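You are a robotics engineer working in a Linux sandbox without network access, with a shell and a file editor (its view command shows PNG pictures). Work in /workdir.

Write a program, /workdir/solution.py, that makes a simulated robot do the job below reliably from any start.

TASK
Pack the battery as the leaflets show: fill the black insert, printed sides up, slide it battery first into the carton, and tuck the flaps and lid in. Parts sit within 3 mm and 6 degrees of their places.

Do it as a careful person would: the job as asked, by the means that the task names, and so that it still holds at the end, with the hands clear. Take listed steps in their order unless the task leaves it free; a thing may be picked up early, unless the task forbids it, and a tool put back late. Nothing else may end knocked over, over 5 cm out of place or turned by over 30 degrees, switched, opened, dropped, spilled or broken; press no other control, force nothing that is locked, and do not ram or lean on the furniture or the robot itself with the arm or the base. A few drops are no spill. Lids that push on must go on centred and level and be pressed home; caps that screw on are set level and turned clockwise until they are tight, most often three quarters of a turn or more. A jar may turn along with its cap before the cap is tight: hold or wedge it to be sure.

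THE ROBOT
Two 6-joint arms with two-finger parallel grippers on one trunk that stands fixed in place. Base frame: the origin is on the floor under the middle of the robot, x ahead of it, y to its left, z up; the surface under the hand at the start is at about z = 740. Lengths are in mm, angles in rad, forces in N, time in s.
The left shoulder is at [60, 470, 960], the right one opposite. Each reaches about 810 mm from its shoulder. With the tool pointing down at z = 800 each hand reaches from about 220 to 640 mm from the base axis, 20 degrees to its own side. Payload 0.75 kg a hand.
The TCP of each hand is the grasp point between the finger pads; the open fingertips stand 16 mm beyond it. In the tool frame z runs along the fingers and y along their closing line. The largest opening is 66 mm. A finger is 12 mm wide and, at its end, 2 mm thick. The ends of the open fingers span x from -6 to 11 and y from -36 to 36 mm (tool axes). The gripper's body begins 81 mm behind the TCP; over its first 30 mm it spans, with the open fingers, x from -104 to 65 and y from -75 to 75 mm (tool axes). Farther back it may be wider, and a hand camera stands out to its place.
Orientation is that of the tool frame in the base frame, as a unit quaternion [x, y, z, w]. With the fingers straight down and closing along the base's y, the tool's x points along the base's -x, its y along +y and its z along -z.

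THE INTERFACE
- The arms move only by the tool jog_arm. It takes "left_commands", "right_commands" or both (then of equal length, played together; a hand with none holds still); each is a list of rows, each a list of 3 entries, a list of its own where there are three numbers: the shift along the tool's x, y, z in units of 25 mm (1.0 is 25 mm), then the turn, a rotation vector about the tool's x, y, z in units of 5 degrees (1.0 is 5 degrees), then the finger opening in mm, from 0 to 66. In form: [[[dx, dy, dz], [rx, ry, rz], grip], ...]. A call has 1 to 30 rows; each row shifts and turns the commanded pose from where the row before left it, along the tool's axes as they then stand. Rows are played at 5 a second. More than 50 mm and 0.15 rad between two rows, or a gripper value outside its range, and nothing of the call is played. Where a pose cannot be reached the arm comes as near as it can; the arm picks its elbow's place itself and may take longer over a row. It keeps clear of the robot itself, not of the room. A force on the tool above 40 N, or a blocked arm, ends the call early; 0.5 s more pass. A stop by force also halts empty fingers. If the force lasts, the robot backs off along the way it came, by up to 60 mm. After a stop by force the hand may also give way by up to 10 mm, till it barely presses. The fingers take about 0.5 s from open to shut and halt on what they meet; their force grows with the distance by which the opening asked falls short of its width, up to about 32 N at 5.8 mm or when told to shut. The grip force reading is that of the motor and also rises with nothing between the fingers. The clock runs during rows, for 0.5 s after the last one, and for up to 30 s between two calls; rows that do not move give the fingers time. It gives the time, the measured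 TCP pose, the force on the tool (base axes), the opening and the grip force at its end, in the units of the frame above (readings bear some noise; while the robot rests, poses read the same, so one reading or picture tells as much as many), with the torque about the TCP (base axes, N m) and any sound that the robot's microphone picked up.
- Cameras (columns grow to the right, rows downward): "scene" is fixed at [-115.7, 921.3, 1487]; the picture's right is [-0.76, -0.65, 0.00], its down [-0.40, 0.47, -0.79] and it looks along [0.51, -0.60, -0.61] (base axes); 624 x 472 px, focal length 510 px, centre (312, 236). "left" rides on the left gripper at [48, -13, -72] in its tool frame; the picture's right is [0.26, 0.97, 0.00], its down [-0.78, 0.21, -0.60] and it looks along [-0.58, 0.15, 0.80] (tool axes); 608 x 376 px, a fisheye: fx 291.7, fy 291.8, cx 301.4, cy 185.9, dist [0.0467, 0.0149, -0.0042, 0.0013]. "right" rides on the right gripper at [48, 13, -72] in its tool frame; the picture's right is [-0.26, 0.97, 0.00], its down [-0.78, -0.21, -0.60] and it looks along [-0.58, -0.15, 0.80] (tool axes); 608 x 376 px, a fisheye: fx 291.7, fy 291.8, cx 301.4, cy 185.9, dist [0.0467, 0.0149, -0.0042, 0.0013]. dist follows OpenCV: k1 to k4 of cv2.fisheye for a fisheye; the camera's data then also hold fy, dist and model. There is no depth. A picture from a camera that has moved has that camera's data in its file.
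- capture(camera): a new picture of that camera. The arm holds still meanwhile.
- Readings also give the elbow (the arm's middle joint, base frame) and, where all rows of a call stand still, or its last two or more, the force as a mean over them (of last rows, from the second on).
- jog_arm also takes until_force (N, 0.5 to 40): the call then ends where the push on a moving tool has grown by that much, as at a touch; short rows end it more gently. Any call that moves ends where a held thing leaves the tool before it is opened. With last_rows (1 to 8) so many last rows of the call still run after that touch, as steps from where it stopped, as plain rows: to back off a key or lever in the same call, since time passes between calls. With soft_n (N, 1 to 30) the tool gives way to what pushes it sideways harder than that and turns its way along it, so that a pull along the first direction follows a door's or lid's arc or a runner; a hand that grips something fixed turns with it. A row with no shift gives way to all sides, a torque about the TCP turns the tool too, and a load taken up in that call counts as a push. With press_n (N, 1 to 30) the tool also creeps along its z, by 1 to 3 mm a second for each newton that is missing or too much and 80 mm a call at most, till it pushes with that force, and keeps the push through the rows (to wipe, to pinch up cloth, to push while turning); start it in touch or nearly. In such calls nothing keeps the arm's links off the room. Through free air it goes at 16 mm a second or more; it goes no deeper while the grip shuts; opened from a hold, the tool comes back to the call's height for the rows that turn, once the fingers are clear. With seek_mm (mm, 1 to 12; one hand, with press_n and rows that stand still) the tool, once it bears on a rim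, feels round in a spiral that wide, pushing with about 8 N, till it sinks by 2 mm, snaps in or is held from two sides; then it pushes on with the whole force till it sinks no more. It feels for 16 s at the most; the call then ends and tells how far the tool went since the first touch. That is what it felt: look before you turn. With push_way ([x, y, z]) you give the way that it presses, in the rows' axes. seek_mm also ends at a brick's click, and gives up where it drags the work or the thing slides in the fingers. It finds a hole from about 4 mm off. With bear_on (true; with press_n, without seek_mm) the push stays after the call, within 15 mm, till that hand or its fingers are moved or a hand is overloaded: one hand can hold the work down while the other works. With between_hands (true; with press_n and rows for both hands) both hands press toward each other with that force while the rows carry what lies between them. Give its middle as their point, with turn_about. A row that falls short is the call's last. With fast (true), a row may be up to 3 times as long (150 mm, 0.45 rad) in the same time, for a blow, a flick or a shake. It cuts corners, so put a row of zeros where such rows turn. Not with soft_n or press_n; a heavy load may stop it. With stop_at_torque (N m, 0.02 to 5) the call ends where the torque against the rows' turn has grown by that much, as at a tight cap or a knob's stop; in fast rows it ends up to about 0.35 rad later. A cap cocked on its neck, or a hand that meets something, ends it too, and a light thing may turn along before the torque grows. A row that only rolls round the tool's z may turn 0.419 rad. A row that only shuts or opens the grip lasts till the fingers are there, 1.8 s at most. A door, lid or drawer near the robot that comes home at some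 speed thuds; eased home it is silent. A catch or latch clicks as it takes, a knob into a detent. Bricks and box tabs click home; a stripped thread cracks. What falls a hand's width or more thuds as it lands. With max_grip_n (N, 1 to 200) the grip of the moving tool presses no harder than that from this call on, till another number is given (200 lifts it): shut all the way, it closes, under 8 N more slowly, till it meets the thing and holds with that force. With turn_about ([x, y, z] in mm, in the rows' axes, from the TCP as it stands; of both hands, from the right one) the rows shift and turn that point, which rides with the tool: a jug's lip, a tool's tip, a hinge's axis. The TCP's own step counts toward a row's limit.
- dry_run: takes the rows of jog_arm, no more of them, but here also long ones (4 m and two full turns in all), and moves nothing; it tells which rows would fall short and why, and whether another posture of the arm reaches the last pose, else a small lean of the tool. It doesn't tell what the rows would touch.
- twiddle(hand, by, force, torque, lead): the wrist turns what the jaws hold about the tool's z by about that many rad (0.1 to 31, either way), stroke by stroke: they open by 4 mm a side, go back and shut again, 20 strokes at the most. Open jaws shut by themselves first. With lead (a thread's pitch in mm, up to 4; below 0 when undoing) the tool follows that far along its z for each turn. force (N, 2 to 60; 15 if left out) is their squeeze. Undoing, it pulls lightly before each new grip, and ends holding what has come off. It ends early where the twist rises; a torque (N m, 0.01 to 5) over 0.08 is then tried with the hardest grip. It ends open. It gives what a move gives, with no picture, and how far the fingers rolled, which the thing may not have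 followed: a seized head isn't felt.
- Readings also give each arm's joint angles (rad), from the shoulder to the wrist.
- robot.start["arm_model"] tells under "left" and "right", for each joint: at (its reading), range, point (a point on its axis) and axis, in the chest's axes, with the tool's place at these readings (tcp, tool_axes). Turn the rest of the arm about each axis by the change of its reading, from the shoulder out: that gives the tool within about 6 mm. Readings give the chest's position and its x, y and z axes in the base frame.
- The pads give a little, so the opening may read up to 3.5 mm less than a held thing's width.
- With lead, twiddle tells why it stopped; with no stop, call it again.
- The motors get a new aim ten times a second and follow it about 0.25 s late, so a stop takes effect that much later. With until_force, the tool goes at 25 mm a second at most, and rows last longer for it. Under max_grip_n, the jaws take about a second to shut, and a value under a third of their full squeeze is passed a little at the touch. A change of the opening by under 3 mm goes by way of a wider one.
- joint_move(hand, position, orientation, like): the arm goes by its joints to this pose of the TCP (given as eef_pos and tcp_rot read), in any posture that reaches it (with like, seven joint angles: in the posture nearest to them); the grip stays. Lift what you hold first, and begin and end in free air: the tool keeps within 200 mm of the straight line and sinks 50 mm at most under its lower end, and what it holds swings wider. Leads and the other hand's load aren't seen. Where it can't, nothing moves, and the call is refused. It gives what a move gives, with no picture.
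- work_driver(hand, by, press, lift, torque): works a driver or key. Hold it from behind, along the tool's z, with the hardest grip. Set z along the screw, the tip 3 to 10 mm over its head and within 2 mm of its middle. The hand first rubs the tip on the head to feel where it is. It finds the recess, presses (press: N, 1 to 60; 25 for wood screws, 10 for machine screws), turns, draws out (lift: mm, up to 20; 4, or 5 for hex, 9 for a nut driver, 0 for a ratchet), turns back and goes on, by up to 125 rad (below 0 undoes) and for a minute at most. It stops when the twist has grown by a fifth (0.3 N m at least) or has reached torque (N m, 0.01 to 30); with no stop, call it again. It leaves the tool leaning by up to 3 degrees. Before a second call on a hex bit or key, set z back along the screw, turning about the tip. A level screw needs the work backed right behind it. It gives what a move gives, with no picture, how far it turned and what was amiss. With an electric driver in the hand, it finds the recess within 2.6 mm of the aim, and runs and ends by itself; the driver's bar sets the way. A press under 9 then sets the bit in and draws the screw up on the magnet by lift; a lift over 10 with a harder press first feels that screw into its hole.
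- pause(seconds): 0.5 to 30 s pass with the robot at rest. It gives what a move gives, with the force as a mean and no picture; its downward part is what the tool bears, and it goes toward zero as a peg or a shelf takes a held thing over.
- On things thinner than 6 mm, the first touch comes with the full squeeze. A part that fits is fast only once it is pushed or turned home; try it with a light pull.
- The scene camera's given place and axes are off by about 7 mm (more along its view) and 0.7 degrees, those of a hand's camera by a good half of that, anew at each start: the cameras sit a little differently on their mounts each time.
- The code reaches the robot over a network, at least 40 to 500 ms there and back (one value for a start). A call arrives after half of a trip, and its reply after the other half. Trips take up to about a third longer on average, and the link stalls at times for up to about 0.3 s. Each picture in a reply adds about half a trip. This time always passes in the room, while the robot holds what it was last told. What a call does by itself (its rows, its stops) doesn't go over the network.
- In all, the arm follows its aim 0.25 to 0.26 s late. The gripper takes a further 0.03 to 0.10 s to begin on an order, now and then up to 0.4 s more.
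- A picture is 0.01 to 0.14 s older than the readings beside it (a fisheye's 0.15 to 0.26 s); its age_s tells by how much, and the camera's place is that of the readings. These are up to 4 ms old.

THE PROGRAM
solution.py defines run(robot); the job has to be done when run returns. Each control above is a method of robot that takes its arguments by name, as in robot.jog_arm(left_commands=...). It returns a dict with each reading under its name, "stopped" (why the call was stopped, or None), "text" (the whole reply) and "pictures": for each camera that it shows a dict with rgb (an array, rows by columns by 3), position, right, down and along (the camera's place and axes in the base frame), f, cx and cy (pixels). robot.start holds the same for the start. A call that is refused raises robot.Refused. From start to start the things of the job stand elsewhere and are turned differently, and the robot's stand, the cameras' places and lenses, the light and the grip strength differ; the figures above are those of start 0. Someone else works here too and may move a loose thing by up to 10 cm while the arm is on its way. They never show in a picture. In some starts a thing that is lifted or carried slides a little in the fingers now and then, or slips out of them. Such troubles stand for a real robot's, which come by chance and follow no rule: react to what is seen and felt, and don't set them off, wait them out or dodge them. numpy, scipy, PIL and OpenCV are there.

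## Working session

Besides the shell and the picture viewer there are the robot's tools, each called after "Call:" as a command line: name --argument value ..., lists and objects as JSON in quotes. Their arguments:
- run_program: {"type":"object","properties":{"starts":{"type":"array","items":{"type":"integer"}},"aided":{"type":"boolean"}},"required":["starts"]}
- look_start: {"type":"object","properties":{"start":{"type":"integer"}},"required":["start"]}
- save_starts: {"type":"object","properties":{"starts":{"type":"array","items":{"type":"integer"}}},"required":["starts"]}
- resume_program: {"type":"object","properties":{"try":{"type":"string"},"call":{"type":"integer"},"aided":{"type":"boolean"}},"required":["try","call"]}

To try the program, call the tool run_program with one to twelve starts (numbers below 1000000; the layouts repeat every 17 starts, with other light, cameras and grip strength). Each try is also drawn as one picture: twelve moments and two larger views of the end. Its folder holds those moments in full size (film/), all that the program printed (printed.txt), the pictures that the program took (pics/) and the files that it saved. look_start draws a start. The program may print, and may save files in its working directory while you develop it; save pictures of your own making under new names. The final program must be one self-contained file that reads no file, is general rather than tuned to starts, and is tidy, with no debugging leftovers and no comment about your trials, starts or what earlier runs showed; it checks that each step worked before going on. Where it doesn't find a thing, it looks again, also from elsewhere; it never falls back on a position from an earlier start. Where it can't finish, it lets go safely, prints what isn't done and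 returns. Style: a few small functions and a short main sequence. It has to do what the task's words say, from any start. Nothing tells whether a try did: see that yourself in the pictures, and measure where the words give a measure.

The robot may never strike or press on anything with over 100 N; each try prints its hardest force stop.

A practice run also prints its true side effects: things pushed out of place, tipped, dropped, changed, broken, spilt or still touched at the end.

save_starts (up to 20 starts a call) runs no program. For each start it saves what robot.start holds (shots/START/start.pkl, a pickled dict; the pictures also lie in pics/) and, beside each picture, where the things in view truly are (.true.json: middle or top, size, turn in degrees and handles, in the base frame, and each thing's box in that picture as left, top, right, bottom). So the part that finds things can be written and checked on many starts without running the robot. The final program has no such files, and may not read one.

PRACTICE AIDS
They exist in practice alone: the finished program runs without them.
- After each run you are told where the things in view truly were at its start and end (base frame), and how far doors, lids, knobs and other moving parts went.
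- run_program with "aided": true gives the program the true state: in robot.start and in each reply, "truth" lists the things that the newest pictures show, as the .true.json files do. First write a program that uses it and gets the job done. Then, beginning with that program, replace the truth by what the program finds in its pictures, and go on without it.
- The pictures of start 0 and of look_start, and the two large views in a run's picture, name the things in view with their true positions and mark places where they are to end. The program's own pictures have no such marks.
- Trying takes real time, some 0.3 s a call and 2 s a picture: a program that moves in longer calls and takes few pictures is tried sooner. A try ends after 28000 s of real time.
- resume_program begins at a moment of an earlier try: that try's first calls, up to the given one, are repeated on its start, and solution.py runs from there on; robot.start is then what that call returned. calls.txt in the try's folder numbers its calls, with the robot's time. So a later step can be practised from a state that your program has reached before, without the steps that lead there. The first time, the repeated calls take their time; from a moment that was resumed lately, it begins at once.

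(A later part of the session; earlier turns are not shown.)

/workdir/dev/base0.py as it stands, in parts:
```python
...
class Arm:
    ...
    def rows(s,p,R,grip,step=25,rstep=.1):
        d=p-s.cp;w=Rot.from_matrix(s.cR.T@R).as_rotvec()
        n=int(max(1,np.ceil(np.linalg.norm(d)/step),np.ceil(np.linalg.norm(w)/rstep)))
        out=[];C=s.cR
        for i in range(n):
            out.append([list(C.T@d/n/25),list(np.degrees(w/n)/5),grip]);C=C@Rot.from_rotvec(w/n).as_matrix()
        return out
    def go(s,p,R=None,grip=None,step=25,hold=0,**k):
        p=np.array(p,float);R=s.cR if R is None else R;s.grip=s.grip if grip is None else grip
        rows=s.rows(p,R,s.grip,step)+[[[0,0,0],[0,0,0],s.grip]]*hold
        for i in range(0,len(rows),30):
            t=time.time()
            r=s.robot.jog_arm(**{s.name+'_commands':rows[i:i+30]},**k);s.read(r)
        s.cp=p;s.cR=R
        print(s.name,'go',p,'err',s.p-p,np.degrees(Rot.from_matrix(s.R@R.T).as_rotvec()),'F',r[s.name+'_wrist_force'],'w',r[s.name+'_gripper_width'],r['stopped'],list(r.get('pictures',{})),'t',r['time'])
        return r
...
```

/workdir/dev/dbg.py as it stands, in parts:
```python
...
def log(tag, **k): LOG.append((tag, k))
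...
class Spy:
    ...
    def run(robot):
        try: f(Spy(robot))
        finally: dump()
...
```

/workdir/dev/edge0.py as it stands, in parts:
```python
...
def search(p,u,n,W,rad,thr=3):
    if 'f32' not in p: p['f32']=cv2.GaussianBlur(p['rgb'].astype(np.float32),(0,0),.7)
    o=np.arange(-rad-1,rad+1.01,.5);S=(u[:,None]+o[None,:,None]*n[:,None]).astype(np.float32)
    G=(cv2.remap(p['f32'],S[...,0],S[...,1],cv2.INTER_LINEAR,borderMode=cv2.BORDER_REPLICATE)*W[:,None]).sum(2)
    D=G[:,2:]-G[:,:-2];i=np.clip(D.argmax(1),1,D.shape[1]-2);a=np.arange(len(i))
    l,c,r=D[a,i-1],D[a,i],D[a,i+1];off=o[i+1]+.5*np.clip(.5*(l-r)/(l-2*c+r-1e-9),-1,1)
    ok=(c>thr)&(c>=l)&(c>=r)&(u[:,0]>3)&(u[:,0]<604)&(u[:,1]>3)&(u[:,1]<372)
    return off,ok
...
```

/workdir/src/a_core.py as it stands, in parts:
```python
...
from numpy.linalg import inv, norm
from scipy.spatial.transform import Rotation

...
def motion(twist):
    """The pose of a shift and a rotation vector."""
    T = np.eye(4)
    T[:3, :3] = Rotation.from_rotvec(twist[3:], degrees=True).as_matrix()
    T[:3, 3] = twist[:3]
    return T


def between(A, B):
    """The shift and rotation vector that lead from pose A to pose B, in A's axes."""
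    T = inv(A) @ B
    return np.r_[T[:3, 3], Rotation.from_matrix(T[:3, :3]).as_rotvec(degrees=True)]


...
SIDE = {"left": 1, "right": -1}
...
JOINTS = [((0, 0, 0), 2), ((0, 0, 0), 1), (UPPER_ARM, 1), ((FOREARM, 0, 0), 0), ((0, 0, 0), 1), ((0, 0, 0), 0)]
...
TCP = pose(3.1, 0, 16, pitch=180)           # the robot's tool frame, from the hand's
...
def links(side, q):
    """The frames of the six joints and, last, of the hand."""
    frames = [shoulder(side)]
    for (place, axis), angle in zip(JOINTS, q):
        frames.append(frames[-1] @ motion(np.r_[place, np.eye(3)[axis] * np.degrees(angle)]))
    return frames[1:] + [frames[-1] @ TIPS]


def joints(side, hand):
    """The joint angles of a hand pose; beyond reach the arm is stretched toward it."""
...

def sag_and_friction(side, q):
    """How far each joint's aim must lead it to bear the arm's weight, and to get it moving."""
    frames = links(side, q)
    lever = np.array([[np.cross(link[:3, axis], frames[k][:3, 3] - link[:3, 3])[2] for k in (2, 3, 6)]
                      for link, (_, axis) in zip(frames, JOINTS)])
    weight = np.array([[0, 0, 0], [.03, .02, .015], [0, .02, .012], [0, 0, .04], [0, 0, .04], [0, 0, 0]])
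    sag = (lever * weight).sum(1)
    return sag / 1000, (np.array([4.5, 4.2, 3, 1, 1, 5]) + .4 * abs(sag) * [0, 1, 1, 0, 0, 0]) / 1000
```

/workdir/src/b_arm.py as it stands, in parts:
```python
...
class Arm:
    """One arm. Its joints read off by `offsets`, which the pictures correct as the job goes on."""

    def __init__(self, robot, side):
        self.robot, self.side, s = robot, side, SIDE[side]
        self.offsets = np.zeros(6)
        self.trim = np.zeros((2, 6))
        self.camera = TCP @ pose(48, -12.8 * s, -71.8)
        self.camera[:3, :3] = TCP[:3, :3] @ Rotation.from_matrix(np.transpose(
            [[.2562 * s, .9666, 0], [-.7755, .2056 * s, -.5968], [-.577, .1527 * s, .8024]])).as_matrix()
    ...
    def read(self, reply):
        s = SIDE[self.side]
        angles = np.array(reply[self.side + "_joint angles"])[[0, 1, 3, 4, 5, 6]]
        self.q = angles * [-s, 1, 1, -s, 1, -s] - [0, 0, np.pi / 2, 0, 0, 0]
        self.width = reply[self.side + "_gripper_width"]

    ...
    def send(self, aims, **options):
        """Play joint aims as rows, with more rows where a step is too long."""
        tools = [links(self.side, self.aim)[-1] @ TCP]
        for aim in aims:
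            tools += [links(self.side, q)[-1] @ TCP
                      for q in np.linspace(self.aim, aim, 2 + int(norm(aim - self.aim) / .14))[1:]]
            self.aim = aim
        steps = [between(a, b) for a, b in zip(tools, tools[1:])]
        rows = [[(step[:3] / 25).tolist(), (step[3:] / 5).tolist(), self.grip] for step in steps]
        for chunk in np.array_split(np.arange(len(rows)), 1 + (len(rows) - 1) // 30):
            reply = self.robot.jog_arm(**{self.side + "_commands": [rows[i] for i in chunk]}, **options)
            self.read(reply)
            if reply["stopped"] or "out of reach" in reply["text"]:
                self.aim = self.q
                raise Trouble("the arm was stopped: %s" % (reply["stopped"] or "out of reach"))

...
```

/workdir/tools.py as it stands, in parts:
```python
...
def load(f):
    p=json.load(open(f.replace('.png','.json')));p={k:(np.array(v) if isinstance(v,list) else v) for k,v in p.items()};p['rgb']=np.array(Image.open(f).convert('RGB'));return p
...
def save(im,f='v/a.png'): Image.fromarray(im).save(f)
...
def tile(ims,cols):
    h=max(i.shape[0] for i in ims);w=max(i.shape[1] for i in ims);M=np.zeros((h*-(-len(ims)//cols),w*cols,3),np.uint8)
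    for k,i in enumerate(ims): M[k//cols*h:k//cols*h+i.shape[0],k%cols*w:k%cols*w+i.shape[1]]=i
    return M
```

```bash
cd /workdir; python3 - <<'E'
s=open('src/b_arm.py').read()
s=s.replace('''            tools += [links(self.side, q)[-1] @ TCP
                      for q in np.linspace(self.aim, aim, 2 + int(norm(aim - self.aim) / .14))[1:]]
''','''            size = norm(between(tools[-1], links(self.side, aim)[-1] @ TCP) / [40, 40, 40, 7.5, 7.5, 7.5])
            tools += [links(self.side, q)[-1] @ TCP for q in np.linspace(self.aim, aim, 2 + int(size))[1:]]
''')
open('src/b_arm.py','w').write(s)
E
cat > fake.py <<'E'
# kinematic stand-in for quick checks of aided scripts
import sys,pickle,json,glob,numpy as np
src=open('solution.py').read();G={};exec(src,G);globals().update({k:G[k] for k in('links','joints','TCP','motion','SIDE','Rotation','between')})
class Fake:
    class Refused(Exception): pass
    def __init__(s,n):
        s.start=pickle.load(open('shots/%d/start.pkl'%n,'rb'));T=[]
        for f in glob.glob('shots/%d/pics/*.true.json'%n):
            for t in json.load(open(f))['things']:
                if t['centre'] not in [u['centre'] for u in T]: T.append(t)
        s.T=T;s.start['truth']=T;s.tool={h:links(h,G['Arm'](s,h).q)[-1]@TCP for h in SIDE};s.w={h:66 for h in SIDE};s.t=0
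    def reply(s):
        r={'stopped':None,'text':'','truth':s.T,'pictures':s.start['pictures']}
        for h,k in SIDE.items():
            q=joints(h,s.tool[h]@np.linalg.inv(TCP));q=q-G['sag_and_friction'](h,q)[0];q=(q+[0,0,np.pi/2,0,0,0])*[-k,1,1,-k,1,-k];r[h+'_joint angles']=np.insert(q,2,0);r[h+'_gripper_width']=s.w[h]
            r[h+'_grasp_force']=0;r[h+'_wrist_force']=[0,0,0]
        return r
    def joint_move(s,hand,position,orientation):
        T=np.eye(4);T[:3,:3]=Rotation.from_quat(orientation).as_matrix();T[:3,3]=position;s.tool[hand]=T;return s.reply()
    def capture(s,camera): return s.reply()
    def pause(s,seconds): return s.reply()
    def jog_arm(s,**k):
        for h in SIDE:
            for a,b,g in k.get(h+'_commands',[]):
                assert np.linalg.norm(a)<=2 and np.linalg.norm(b)*5<=8.59 and 0<=g<=66,(a,b,g)
                s.tool[h]=s.tool[h]@motion(np.r_[np.array(a)*25,np.array(b)*5]);s.w[h]=g;s.t+=.2
                H=s.tool[h]@np.linalg.inv(TCP);q=joints(h,H);assert np.linalg.norm(between(links(h,q)[-1],H))<.1 and q[4]<2.199 and abs(q[5])<3.054 and q[1]<1.22,q
        s.t+=.6;return s.reply()
G['dump']=lambda:None
for n in sys.argv[1:]:
    f=Fake(int(n));G['CALLS'][0]=0;G['run'](f);print('start',n,'time',round(f.t),'calls',G['CALLS'])
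E
cat src/a_core.py src/b_arm.py dev/dbg.py dev/x1.py > solution.py; python3 fake.py 0 16 5
```

```text
  #1 joint_move None ['']
  #2 joint_move None ['']
  #3 jog_arm None ['']
  #5 jog_arm None ['']
  #7 jog_arm None ['']
  #9 jog_arm None ['']
  #11 jog_arm None ['']
  #13 jog_arm None ['']
  #15 jog_arm None ['']
  #16 jog_arm None ['']
  #17 jog_arm None ['']
  #19 jog_arm None ['']
  #20 jog_arm None ['']
  #21 jog_arm None ['']
  #23 jog_arm None ['']
  #24 jog_arm None ['']
  #25 jog_arm None ['']
  #26 jog_arm None ['']
  #27 jog_arm None ['']
  #28 jog_arm None ['']
  #30 jog_arm None ['']
  #31 jog_arm None ['']
  #33 jog_arm None ['']
  #34 jog_arm None ['']
  #36 jog_arm None ['']
  #37 jog_arm None ['']
  #38 jog_arm None ['']
  #39 jog_arm None ['']
  #40 jog_arm None ['']
  #42 jog_arm None ['']
  #44 jog_arm None ['']
  #46 jog_arm None ['']
  #47 jog_arm None ['']
  #49 jog_arm None ['']
  #51 jog_arm None ['']
  #53 jog_arm None ['']
  #54 jog_arm None ['']
  #56 jog_arm None ['']
  #58 jog_arm None ['']
  #59 jog_arm None ['']
  #61 jog_arm None ['']
  #62 jog_arm None ['']
  #64 jog_arm None ['']
  #66 jog_arm None ['']
  #67 jog_arm None ['']
  #69 jog_arm None ['']
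  #71 jog_arm None ['']
  #73 jog_arm None ['']
  #74 jog_arm None ['']
  #76 jog_arm None ['']
  #78 jog_arm None ['']
  #79 jog_arm None ['']
  #80 jog_arm None ['']
  #82 jog_arm None ['']
  #84 jog_arm None ['']
start 0 time 160 calls [85]
  #1 joint_move None ['']
  #2 joint_move None ['']
  #3 jog_arm None ['']
  #5 jog_arm None ['']
  #7 jog_arm None ['']
  #9 jog_arm None ['']
  #11 jog_arm None ['']
  #13 jog_arm None ['']
  #15 jog_arm None ['']
  #16 jog_arm None ['']
  #17 jog_arm None ['']
  #19 jog_arm None ['']
  #20 jog_arm None ['']
  #21 jog_arm None ['']
  #23 jog_arm None ['']
  #24 jog_arm None ['']
  #25 jog_arm None ['']
  #26 jog_arm None ['']
  #27 jog_arm None ['']
  #28 jog_arm None ['']
  #30 jog_arm None ['']
  #31 jog_arm None ['']
  #33 jog_arm None ['']
  #34 jog_arm None ['']
  #36 jog_arm None ['']
  #37 jog_arm None ['']
  #38 jog_arm None ['']
  #39 jog_arm None ['']
  #40 jog_arm None ['']
  #42 jog_arm None ['']
  #44 jog_arm None ['']
  #46 jog_arm None ['']
  #47 jog_arm None ['']
  #49 jog_arm None ['']
  #51 jog_arm None ['']
  #53 jog_arm None ['']
  #54 jog_arm None ['']
  #56 jog_arm None ['']
  #58 jog_arm None ['']
  #59 jog_arm None ['']
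  #61 jog_arm None ['']
  #62 jog_arm None ['']
  #64 jog_arm None ['']
  #66 jog_arm None ['']
  #67 jog_arm None ['']
  #68 jog_arm None ['']
  #70 jog_arm None ['']
  #72 jog_arm None ['']
  #74 jog_arm None ['']
  #75 jog_arm None ['']
  #77 jog_arm None ['']
  #79 jog_arm None ['']
  #80 jog_arm None ['']
  #81 jog_arm None ['']
  #83 jog_arm None ['']
  #85 jog_arm None ['']
start 16 time 164 calls [86]
  #1 joint_move None ['']
  #2 joint_move None ['']
  #3 jog_arm None ['']
  #5 jog_arm None ['']
  #7 jog_arm None ['']
  #9 jog_arm None ['']
  #11 jog_arm None ['']
  #13 jog_arm None ['']
  #15 jog_arm None ['']
  #16 jog_arm None ['']
  #17 jog_arm None ['']
  #19 jog_arm None ['']
  #21 jog_arm None ['']
  #22 jog_arm None ['']
  #24 jog_arm None ['']
  #25 jog_arm None ['']
  #26 jog_arm None ['']
  #27 jog_arm None ['']
  #29 jog_arm None ['']
  #31 jog_arm None ['']
  #32 jog_arm None ['']
  #33 jog_arm None ['']
  #34 jog_arm None ['']
  #35 jog_arm None ['']
  #37 jog_arm None ['']
  #39 jog_arm None ['']
  #41 jog_arm None ['']
  #43 jog_arm None ['']
  #45 jog_arm None ['']
  #47 jog_arm None ['']
  #48 jog_arm None ['']
  #50 jog_arm None ['']
  #52 jog_arm None ['']
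  #53 jog_arm None ['']
  #55 jog_arm None ['']
  #56 jog_arm None ['']
  #58 jog_arm None ['']
  #59 jog_arm None ['']
  #61 jog_arm None ['']
  #62 jog_arm None ['']
  #64 jog_arm None ['']
  #66 jog_arm None ['']
  #68 jog_arm None ['']
  #69 jog_arm None ['']
  #71 jog_arm None ['']
  #73 jog_arm None ['']
  #74 jog_arm None ['']
  #75 jog_arm None ['']
  #77 jog_arm None ['']
  #79 jog_arm None ['']
start 5 time 159 calls [80]
```

```bash
cd /workdir; sed -i "s/'text':''/'text':'time'/" fake.py
```

```text
(no output)
```

Call:
run_program --starts '[0,16,5]' --aided true

```text
start 0: the program ran to its end; ended at 242 s after 153 calls; force stops 0; side effects: none; picture: runs/009_start0/film.png
truly, at the start (base frame, mm): pocket insert middle [276.0, 124.0, 747.0], turned 93.0 degrees; replacement battery middle [417.0, 294.0, 762.0], turned -81.0 degrees; warranty booklet middle [446.0, 107.0, 761.0], turned -81.0 degrees; adhesive strip pack middle [403.0, 191.0, 761.0], turned -81.0 degrees; adhesive strip pack middle [462.0, 200.0, 761.0], turned -81.0 degrees; open battery carton middle [370.0, 490.0, 780.0], turned 180.0 degrees; dust flap middle [425.0, 382.0, 781.0], turned to 105.0 degrees (shut 0.0, open 150.0); tuck tongue middle [369.0, 366.0, 768.0], turned to 80.0 degrees (shut -20.0, open 90.0); carton lid middle [369.0, 381.0, 769.0], turned to 100.0 degrees (shut 0.0, open 175.0); parts rest middle [431.0, 205.0, 750.0], turned -81.0 degrees; leaflet middle [670.0, 57.0, 873.0], turned -90.0 degrees; white cell nest middle [525.0, -288.0, 746.0], turned -90.0 degrees
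truly, at the end (base frame, mm): pocket insert middle [276.0, 124.0, 747.0], turned 93.0 degrees; replacement battery middle [417.0, 294.0, 762.0], turned -81.0 degrees; warranty booklet middle [446.0, 107.0, 761.0], turned -81.0 degrees; adhesive strip pack middle [403.0, 191.0, 761.0], turned -81.0 degrees; adhesive strip pack middle [462.0, 200.0, 761.0], turned -81.0 degrees; open battery carton middle [370.0, 490.0, 780.0], turned 180.0 degrees; parts rest middle [431.0, 205.0, 750.0], turned -81.0 degrees; dust flap middle [313.0, 383.0, 781.0], turned to 105.0 degrees (shut 0.0, open 150.0); tuck tongue middle [369.0, 366.0, 768.0], turned to 80.0 degrees (shut -20.0, open 90.0); carton lid middle [369.0, 381.0, 769.0], turned to 100.0 degrees (shut 0.0, open 175.0); dust flap middle [425.0, 382.0, 781.0], turned to 105.0 degrees (shut 0.0, open 150.0); yellow cell nest middle [525.0, -458.0, 746.0], turned -90.0 degrees; blue cell nest middle [525.0, -373.0, 746.0], turned -90.0 degrees; white cell nest middle [525.0, -288.0, 746.0], turned -90.0 degrees; long sample battery middle [675.0, -453.0, 762.0], turned 0.0 degrees; short sample battery middle [675.0, -375.0, 762.0], turned 0.0 degrees
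truly, parts that move: dust flap turns from 0 (shut) to 150 (open) degrees: 105 at the start, 105 to 105 on the way, 105 at the end; tuck tongue turns from -20 (shut) to 90 (open) degrees: 80 at the start, 80 to 80 on the way, 80 at the end; carton lid turns from 0 (shut) to 175 (open) degrees: 100 at the start, 100 to 100 on the way, 100 at the end; dust flap turns from 0 (shut) to 150 (open) degrees: 105 at the start, 105 to 105 on the way, 105 at the end; dust flap turns from 0 (shut) to 150 (open) degrees: 105 at the start, 105 to 105 on the way, 105 at the end

start 16: the program ran to its end; ended at 242 s after 164 calls; force stops 0; side effects: none; picture: runs/009_start16/film.png
truly, at the start (base frame, mm): pocket insert middle [281.0, 132.0, 747.0], turned -71.0 degrees; replacement battery middle [488.0, 283.0, 762.0], turned -85.0 degrees; warranty booklet middle [506.0, 94.0, 761.0], turned -85.0 degrees; adhesive strip pack middle [468.0, 181.0, 761.0], turned -85.0 degrees; adhesive strip pack middle [528.0, 186.0, 761.0], turned -85.0 degrees; open battery carton middle [370.0, 540.0, 780.0], turned 180.0 degrees; dust flap middle [426.0, 432.0, 781.0], turned to 105.0 degrees (shut 0.0, open 150.0); tuck tongue middle [370.0, 416.0, 768.0], turned to 80.0 degrees (shut -20.0, open 90.0); carton lid middle [370.0, 431.0, 769.0], turned to 100.0 degrees (shut 0.0, open 175.0); dust flap middle [314.0, 432.0, 781.0], turned to 105.0 degrees (shut 0.0, open 150.0); parts rest middle [497.0, 194.0, 750.0], turned -85.0 degrees; leaflet middle [645.0, 576.0, 873.0], turned -87.0 degrees; leaflet middle [699.0, 118.0, 873.0], turned -85.0 degrees
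truly, at the end (base frame, mm): pocket insert middle [281.0, 132.0, 747.0], turned -71.0 degrees; replacement battery middle [488.0, 283.0, 762.0], turned -85.0 degrees; warranty booklet middle [506.0, 94.0, 761.0], turned -85.0 degrees; adhesive strip pack middle [468.0, 181.0, 761.0], turned -85.0 degrees; adhesive strip pack middle [528.0, 186.0, 761.0], turned -85.0 degrees; open battery carton middle [370.0, 540.0, 780.0], turned 180.0 degrees; dust flap middle [314.0, 432.0, 781.0], turned to 105.0 degrees (shut 0.0, open 150.0); parts rest middle [497.0, 194.0, 750.0], turned -85.0 degrees; tuck tongue middle [370.0, 416.0, 768.0], turned to 80.0 degrees (shut -20.0, open 90.0); carton lid middle [370.0, 431.0, 769.0], turned to 100.0 degrees (shut 0.0, open 175.0); dust flap middle [426.0, 432.0, 781.0], turned to 105.0 degrees (shut 0.0, open 150.0); yellow cell nest middle [525.0, -408.0, 746.0], turned -90.0 degrees; blue cell nest middle [525.0, -323.0, 746.0], turned -90.0 degrees; white cell nest middle [525.0, -238.0, 746.0], turned -90.0 degrees; long sample battery middle [675.0, -403.0, 762.0], turned 0.0 degrees; short sample battery middle [675.0, -325.0, 762.0], turned 0.0 degrees
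truly, parts that move: dust flap turns from 0 (shut) to 150 (open) degrees: 105 at the start, 105 to 105 on the way, 105 at the end; tuck tongue turns from -20 (shut) to 90 (open) degrees: 80 at the start, 80 to 80 on the way, 80 at the end; carton lid turns from 0 (shut) to 175 (open) degrees: 100 at the start, 100 to 100 on the way, 100 at the end; dust flap turns from 0 (shut) to 150 (open) degrees: 105 at the start, 105 to 105 on the way, 105 at the end

start 5: the program ran to its end; ended at 256 s after 154 calls; force stops 0; side effects: none; picture: runs/009_start5/film.png
truly, at the start (base frame, mm): pocket insert middle [331.0, 127.0, 747.0], turned -102.0 degrees; replacement battery middle [490.0, 247.0, 762.0], turned -91.0 degrees; warranty booklet middle [486.0, 57.0, 761.0], turned -91.0 degrees; adhesive strip pack middle [458.0, 148.0, 761.0], turned -91.0 degrees; adhesive strip pack middle [518.0, 146.0, 761.0], turned -91.0 degrees; open battery carton middle [420.0, 440.0, 780.0], turned 180.0 degrees; dust flap middle [364.0, 332.0, 781.0], turned to 105.0 degrees (shut 0.0, open 150.0); dust flap middle [476.0, 332.0, 781.0], turned to 105.0 degrees (shut 0.0, open 150.0); carton lid middle [420.0, 331.0, 769.0], turned to 100.0 degrees (shut 0.0, open 175.0); tuck tongue middle [420.0, 316.0, 768.0], turned to 80.0 degrees (shut -20.0, open 90.0); parts rest middle [488.0, 157.0, 750.0], turned -91.0 degrees; leaflet middle [728.0, 488.0, 873.0], turned -88.0 degrees
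truly, at the end (base frame, mm): pocket insert middle [331.0, 127.0, 747.0], turned -102.0 degrees; replacement battery middle [490.0, 247.0, 762.0], turned -91.0 degrees; warranty booklet middle [486.0, 57.0, 761.0], turned -91.0 degrees; adhesive strip pack middle [458.0, 148.0, 761.0], turned -91.0 degrees; adhesive strip pack middle [518.0, 146.0, 761.0], turned -91.0 degrees; open battery carton middle [420.0, 440.0, 780.0], turned 180.0 degrees; dust flap middle [364.0, 332.0, 781.0], turned to 105.0 degrees (shut 0.0, open 150.0); tuck tongue middle [420.0, 316.0, 768.0], turned to 80.0 degrees (shut -20.0, open 90.0); carton lid middle [420.0, 331.0, 769.0], turned to 100.0 degrees (shut 0.0, open 175.0); parts rest middle [488.0, 157.0, 750.0], turned -91.0 degrees; dust flap middle [476.0, 332.0, 781.0], turned to 105.0 degrees (shut 0.0, open 150.0); blue cell nest middle [575.0, -423.0, 746.0], turned -90.0 degrees; yellow cell nest middle [575.0, -508.0, 746.0], turned -90.0 degrees; white cell nest middle [575.0, -338.0, 746.0], turned -90.0 degrees
truly, parts that move: dust flap turns from 0 (shut) to 150 (open) degrees: 105 at the start, 105 to 105 on the way, 105 at the end; dust flap turns from 0 (shut) to 150 (open) degrees: 105 at the start, 105 to 105 on the way, 105 at the end; carton lid turns from 0 (shut) to 175 (open) degrees: 100 at the start, 100 to 100 on the way, 100 at the end; tuck tongue turns from -20 (shut) to 90 (open) degrees: 80 at the start, 80 to 80 on the way, 80 at the end
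```

```bash
cd /workdir; cat > fit_sag.py <<'E'
from tools import *
import glob,sys
exec(open('src/a_core.py').read())
D=[];S=[]
for k,f in enumerate(sorted(sum([glob.glob('runs/%s*/log.pkl'%a) for a in sys.argv[1:]],[]))):
    for t,r in pickle.load(open(f,'rb')):
        if t=='follow' and r['free']:
            fr=links(r['side'],r['q']);lever=np.array([[np.cross(l[:3,a],fr[i][:3,3]-l[:3,3])[2] for i in(2,3,6)] for l,(_,a) in zip(fr,JOINTS)])
            dq=(r['q']-r['q0'])*1000 if r['n']<3 else (r['path'][-1]-r['path'][0])*1000*4
            D.append((lever,(r['aim']-r['q'])*1000,dq,r['n'],k,(r['path'][-1]-r['q'])*1000))
        if t=='settle': S.append(np.r_[r['first'],r['last'],r['n']])
if S:
    S=np.array(S);print('first',np.sqrt((S[:,:6]**2).mean(0)),'last',np.sqrt((S[:,6:12]**2).mean(0)),np.bincount(S[:,12].astype(int)))
for long in(True,False):
  print('long' if long else 'short', 'miss rms',np.sqrt(np.mean([d[5]**2 for d in D if (d[3]>2)==long],0)))
  for j in range(6):
    U=[d for d in D if abs(d[2][j])>(3 if long else 1) and (d[3]>2)==long]
    X=np.array([np.r_[d[0][j],np.sign(d[2][j])] for d in U]);y=np.array([d[1][j] for d in U]);K=np.array([d[4] for d in U])
    if j>=2: X[:,0]=0
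    if j>=3: X[:,1]=0
    g=np.zeros(len(y));w=np.ones(len(y))
    for it in range(25):
        M=np.c_[X,np.abs(g)*X[:,3]*(j in(1,2))];c=np.linalg.lstsq(M*w[:,None],y*w,rcond=1e-6)[0];g=X[:,:3]@c[:3];r=y-M@c;w=1/np.sqrt(1+(r/2)**2)
    print(j,len(y),np.round(c,4).tolist(),'mad %.1f'%(1.48*np.median(np.abs(r))),' '.join('(%.1f %.1f)'%(np.median(r[K==k]),np.median((r*X[:,3])[K==k])) for k in np.unique(K)[:8]))
E
python3 fit_sag.py 009; python3 - <<'E'
from tools import *
L=pickle.load(open('runs/009_start16/log.pkl','rb'))
ims=[r['picture']['rgb'] for t,r in L if t=='pic' and r['what'] in('survey','platform')]
save(cv2.resize(tile(ims,2),None,fx=.85,fy=.85,interpolation=cv2.INTER_AREA))
E
```

```text
first [0.92 0.95 0.8  0.15 0.2  0.24] last [0.55 0.51 0.48 0.14 0.13 0.15] [ 2  8  3  3  6 44]
long miss rms [2.26 3.17 3.96 3.69 3.85 5.64]
0 86 [0.0, 0.0, 0.0, 4.3316, 0.0] mad 1.9 (1.3 -0.4) (0.6 -0.3) (0.5 1.0)
1 87 [0.0132, 0.0262, 0.0126, 1.6215, 0.5171] mad 2.6 (1.2 -0.5) (-0.1 0.5) (-0.5 -0.3)
2 89 [0.0, 0.0065, 0.0243, 9.0444, -0.2458] mad 4.1 (-0.3 -0.2) (-1.7 0.2) (2.3 0.6)
3 87 [0.0, -0.0, 0.0216, 2.0578, 0.0] mad 3.8 (0.8 -0.1) (3.4 0.5) (-0.4 -0.3)
4 88 [0.0, 0.0, 0.0179, 1.4426, 0.0] mad 3.9 (0.1 0.2) (1.9 -0.3) (-2.6 -0.0)
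5 93 [0.0, 0.0, 90.4275, 4.8393, 0.0] mad 4.9 (1.7 -0.7) (-2.7 1.4) (-0.9 -0.1)
short miss rms [1.49 1.88 2.56 2.99 2.94 3.6 ]
0 116 [0.0, 0.0, 0.0, 4.7219, 0.0] mad 1.9 (0.8 -0.4) (0.4 -0.2) (0.6 0.5)
1 132 [0.0147, 0.028, 0.0095, 1.5377, 0.5425] mad 2.5 (1.2 -0.1) (-1.7 0.6) (0.4 -0.5)
2 124 [0.0, 0.0103, 0.0248, 7.9313, -0.2384] mad 2.8 (-0.5 0.2) (-1.0 -0.7) (2.4 1.2)
3 166 [0.0, -0.0, 0.0219, -0.195, 0.0] mad 2.8 (1.2 0.1) (1.1 0.1) (-1.0 0.2)
4 201 [0.0, 0.0, 0.0258, -0.4312, 0.0] mad 3.6 (0.3 0.1) (1.9 -0.6) (-2.5 0.5)
5 185 [0.0, 0.0, 97.2191, 2.9578, 0.0] mad 5.0 (0.3 -2.0) (-3.6 1.8) (-0.7 0.4)
```

```bash
cd /workdir; cat > noise.py <<'E'
from tools import *
import re,sys
exec(open('src/a_core.py').read())
for run in('009_start0','009_start16','009_start5'):
    L=pickle.load(open('runs/%s/log.pkl'%run,'rb'));rows=[];N=[]
    for t,r in L:
        if t=='call':
            g=lambda k:np.array(eval(re.search(k+r': (\[.*\])',r['text']).group(1)))
            T=np.eye(4);T[:3,3]=g('left_eef_pos');T[:3,:3]=Rotation.from_quat(g('left_tcp_rot')).as_matrix()
            q=g('left_joint angles')[[0,1,3,4,5,6]]*[-1,1,1,-1,1,-1]-[0,0,np.pi/2,0,0,0]
            N.append((joints('left',T@inv(TCP))-q)*1000)
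        if t=='follow':
            rows.append(np.r_[r['n'],(r['aim']-r['q']-sag_and_friction('left',r['q'])[0])*1000,(r['q']-r['q0'])*1000,N[-1],N[-2]])
    A=np.array(rows)
    if run.endswith('t0'):
        np.set_printoptions(precision=1);print(np.clip(A[20:44,:19],-99,99))
    np.set_printoptions(precision=2)
    print('noise rms',A[:,13:19].std(0),'autocorr',np.array([np.corrcoef(A[:,13+j],A[:,19+j])[0,1] for j in range(6)]))
    print('corr now ',np.array([np.corrcoef(A[:,1+j],A[:,13+j])[0,1] for j in range(6)]),'prev',np.array([np.corrcoef(A[:,1+j],A[:,19+j])[0,1] for j in range(6)]),'auto',np.array([np.corrcoef(A[1:,1+j],A[:-1,1+j])[0,1] for j in range(6)]))
E
python3 noise.py
```

```text
[[  1.   -4.4 -10.1  10.    4.   -2.3  -5.   -2.   -2.    0.    0.    0.    0.    1.4  -1.2   2.1  -2.7  -1.4   0.8]
 [  1.    0.3   6.6   9.1   4.2  -2.5  -3.4   0.    7.    2.    0.    0.   -2.   -0.2  -0.1   1.4   1.6  -1.   -1.4]
 [  1.    0.3  -9.5  -0.5   2.4   0.4  -2.4   0.   -7.    2.    2.   -3.    7.    1.4  -0.1   0.1  -2.9  -1.1   0.5]
 [  1.    0.3  10.   -6.1  -4.4   1.7   0.8   0.    0.   -2.    2.    1.  -11.    0.9   0.3   0.7  -0.9   0.4  -0.4]
 [ 19.   -2.8  15.8  -7.8   3.2  -2.3  -2.7 -99.   99.  -99.   99.   99.  -99.    0.7   1.9  -2.    0.    0.6  -0.6]
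 [  1.    6.2  15.1  -6.9   0.6  -4.4  -0.5   0.    4.   -2.    0.    0.    0.    0.6  -1.    2.    0.   -2.5  -0.7]
 [  1.    7.2  14.    1.3  -1.4   2.1   2.5   0.    2.    0.    2.   -7.   -3.    0.8  -0.6  -0.2   0.2   0.3  -0.8]
 [  1.    4.2   1.1   1.2   0.1   0.1  -2.2   4.    0.    0.   -4.    4.    7.   -1.   -2.3   1.8   0.4  -1.4  -1.3]
 [  1.   -1.8   3.1   1.3   1.2   1.5   0.2  -4.   -2.    0.    4.   -2.   -7.    0.1   0.3   0.8   1.9  -0.1  -2.5]
 [  1.    4.8  13.7   1.3   3.5   4.1  -3.5   2.    2.    0.   -7.   -2.    7.    0.5  -2.1   1.8   0.1  -0.7   0.2]
 [ 17.    5.5  14.   -4.    0.2  -1.2  -3.9  99.   99.  -99.  -99.  -52.  -99.    0.8  -0.4  -1.1  -0.3   0.4  -1.9]
 [  1.    5.9 -11.6   6.1   1.5   1.8  -2.6   0.   -4.    7.    2.   -2.   -2.    0.3  -1.    0.   -0.4  -1.9  -1.7]
 [  1.    6.3  16.6  -8.9   2.3   4.9   0.4   0.    0.    0.   -4.   -2.   -2.    0.4   0.6  -1.    0.8  -0.1   0.8]
 [  1.    4.6  15.6  -8.9   5.3   5.7  -0.7   2.    2.   -2.    0.    0.    2.   -0.7   0.5  -0.1   0.6  -0.8  -2.9]
 [  1.   -3.8   1.5  -2.8   0.8  -0.5   0.3   0.    0.   -7.    5.    7.   -2.   -0.1   1.3  -0.9   1.8   2.6  -2.4]
 [  1.   -4.7   1.4   4.    0.9   0.8   1.3   0.    0.    9.   -3.   -5.    0.   -0.9   1.4  -3.2   1.6   3.   -2.4]
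 [ 14.   -2.9 -13.    9.6   3.6  -5.8   6.5 -99.   12.  -18.   99.   77.   99.   -0.1  -0.3  -0.9   0.7   0.2  -0. ]
 [  1.    6.4  -8.6   7.2   3.8  -3.8  -2.6   0.   -5.    5.    0.   -3.   11.    0.    0.3   0.9   0.3   0.2  -1.1]
 [  1.    3.2  15.8  -5.7   4.   -0.2  -6.9   4.    4.    0.    0.   -4.    0.   -1.1  -0.   -0.2   0.4   1.4  -0.6]
 [  1.   -6.1   2.9  -5.1   4.2  -1.2  -8.3   0.    0.   -1.    0.    5.    0.   -1.5  -0.2  -0.9   1.8   0.   -3.5]
 [  1.   -5.8   2.9   0.4   4.4   3.2  -5.6  -2.    0.    1.    0.   -8.   -4.   -1.1  -1.6   1.7   0.5  -2.6  -3.2]
 [  1.   -4.2   2.9  -6.    4.5   1.2  -2.9  -2.    0.    0.    0.    5.    0.    1.   -1.4   0.5  -0.7  -1.   -1.8]
 [ 19.    3.9  -8.7   5.7   2.4   1.6  -0.9  99.  -99.   99.  -99.  -99.  -99.   -0.4   1.4  -2.3   1.7   2.8  -1.6]
 [  1.   -0.7  16.1  -7.5   3.9   4.7  -4.    0.    0.    0.    2.   -1.    9.   -0.3   0.9  -1.8  -0.1   0.7  -2.8]]
noise rms [0.72 0.88 1.08 1.4  1.37 1.57] autocorr [0.22 0.22 0.08 0.15 0.19 0.13]
corr now  [0.2  0.15 0.17 0.22 0.07 0.23] prev [ 0.17  0.03 -0.06  0.13  0.08  0.09] auto [0.27 0.05 0.24 0.44 0.4  0.51]
noise rms [0.73 0.85 1.06 1.28 1.32 1.45] autocorr [0.08 0.08 0.07 0.2  0.04 0.1 ]
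corr now  [ 0.17 -0.06 -0.04  0.27  0.1   0.3 ] prev [0.18 0.11 0.19 0.19 0.06 0.15] auto [0.26 0.28 0.33 0.51 0.47 0.42]
noise rms [0.74 0.93 1.13 1.49 1.4  1.52] autocorr [0.24 0.15 0.28 0.25 0.29 0.27]
corr now  [ 0.06  0.23 -0.16  0.02  0.13 -0.07] prev [ 0.   -0.03 -0.11 -0.    0.08 -0.2 ] auto [0.19 0.09 0.19 0.28 0.3  0.4 ]
```

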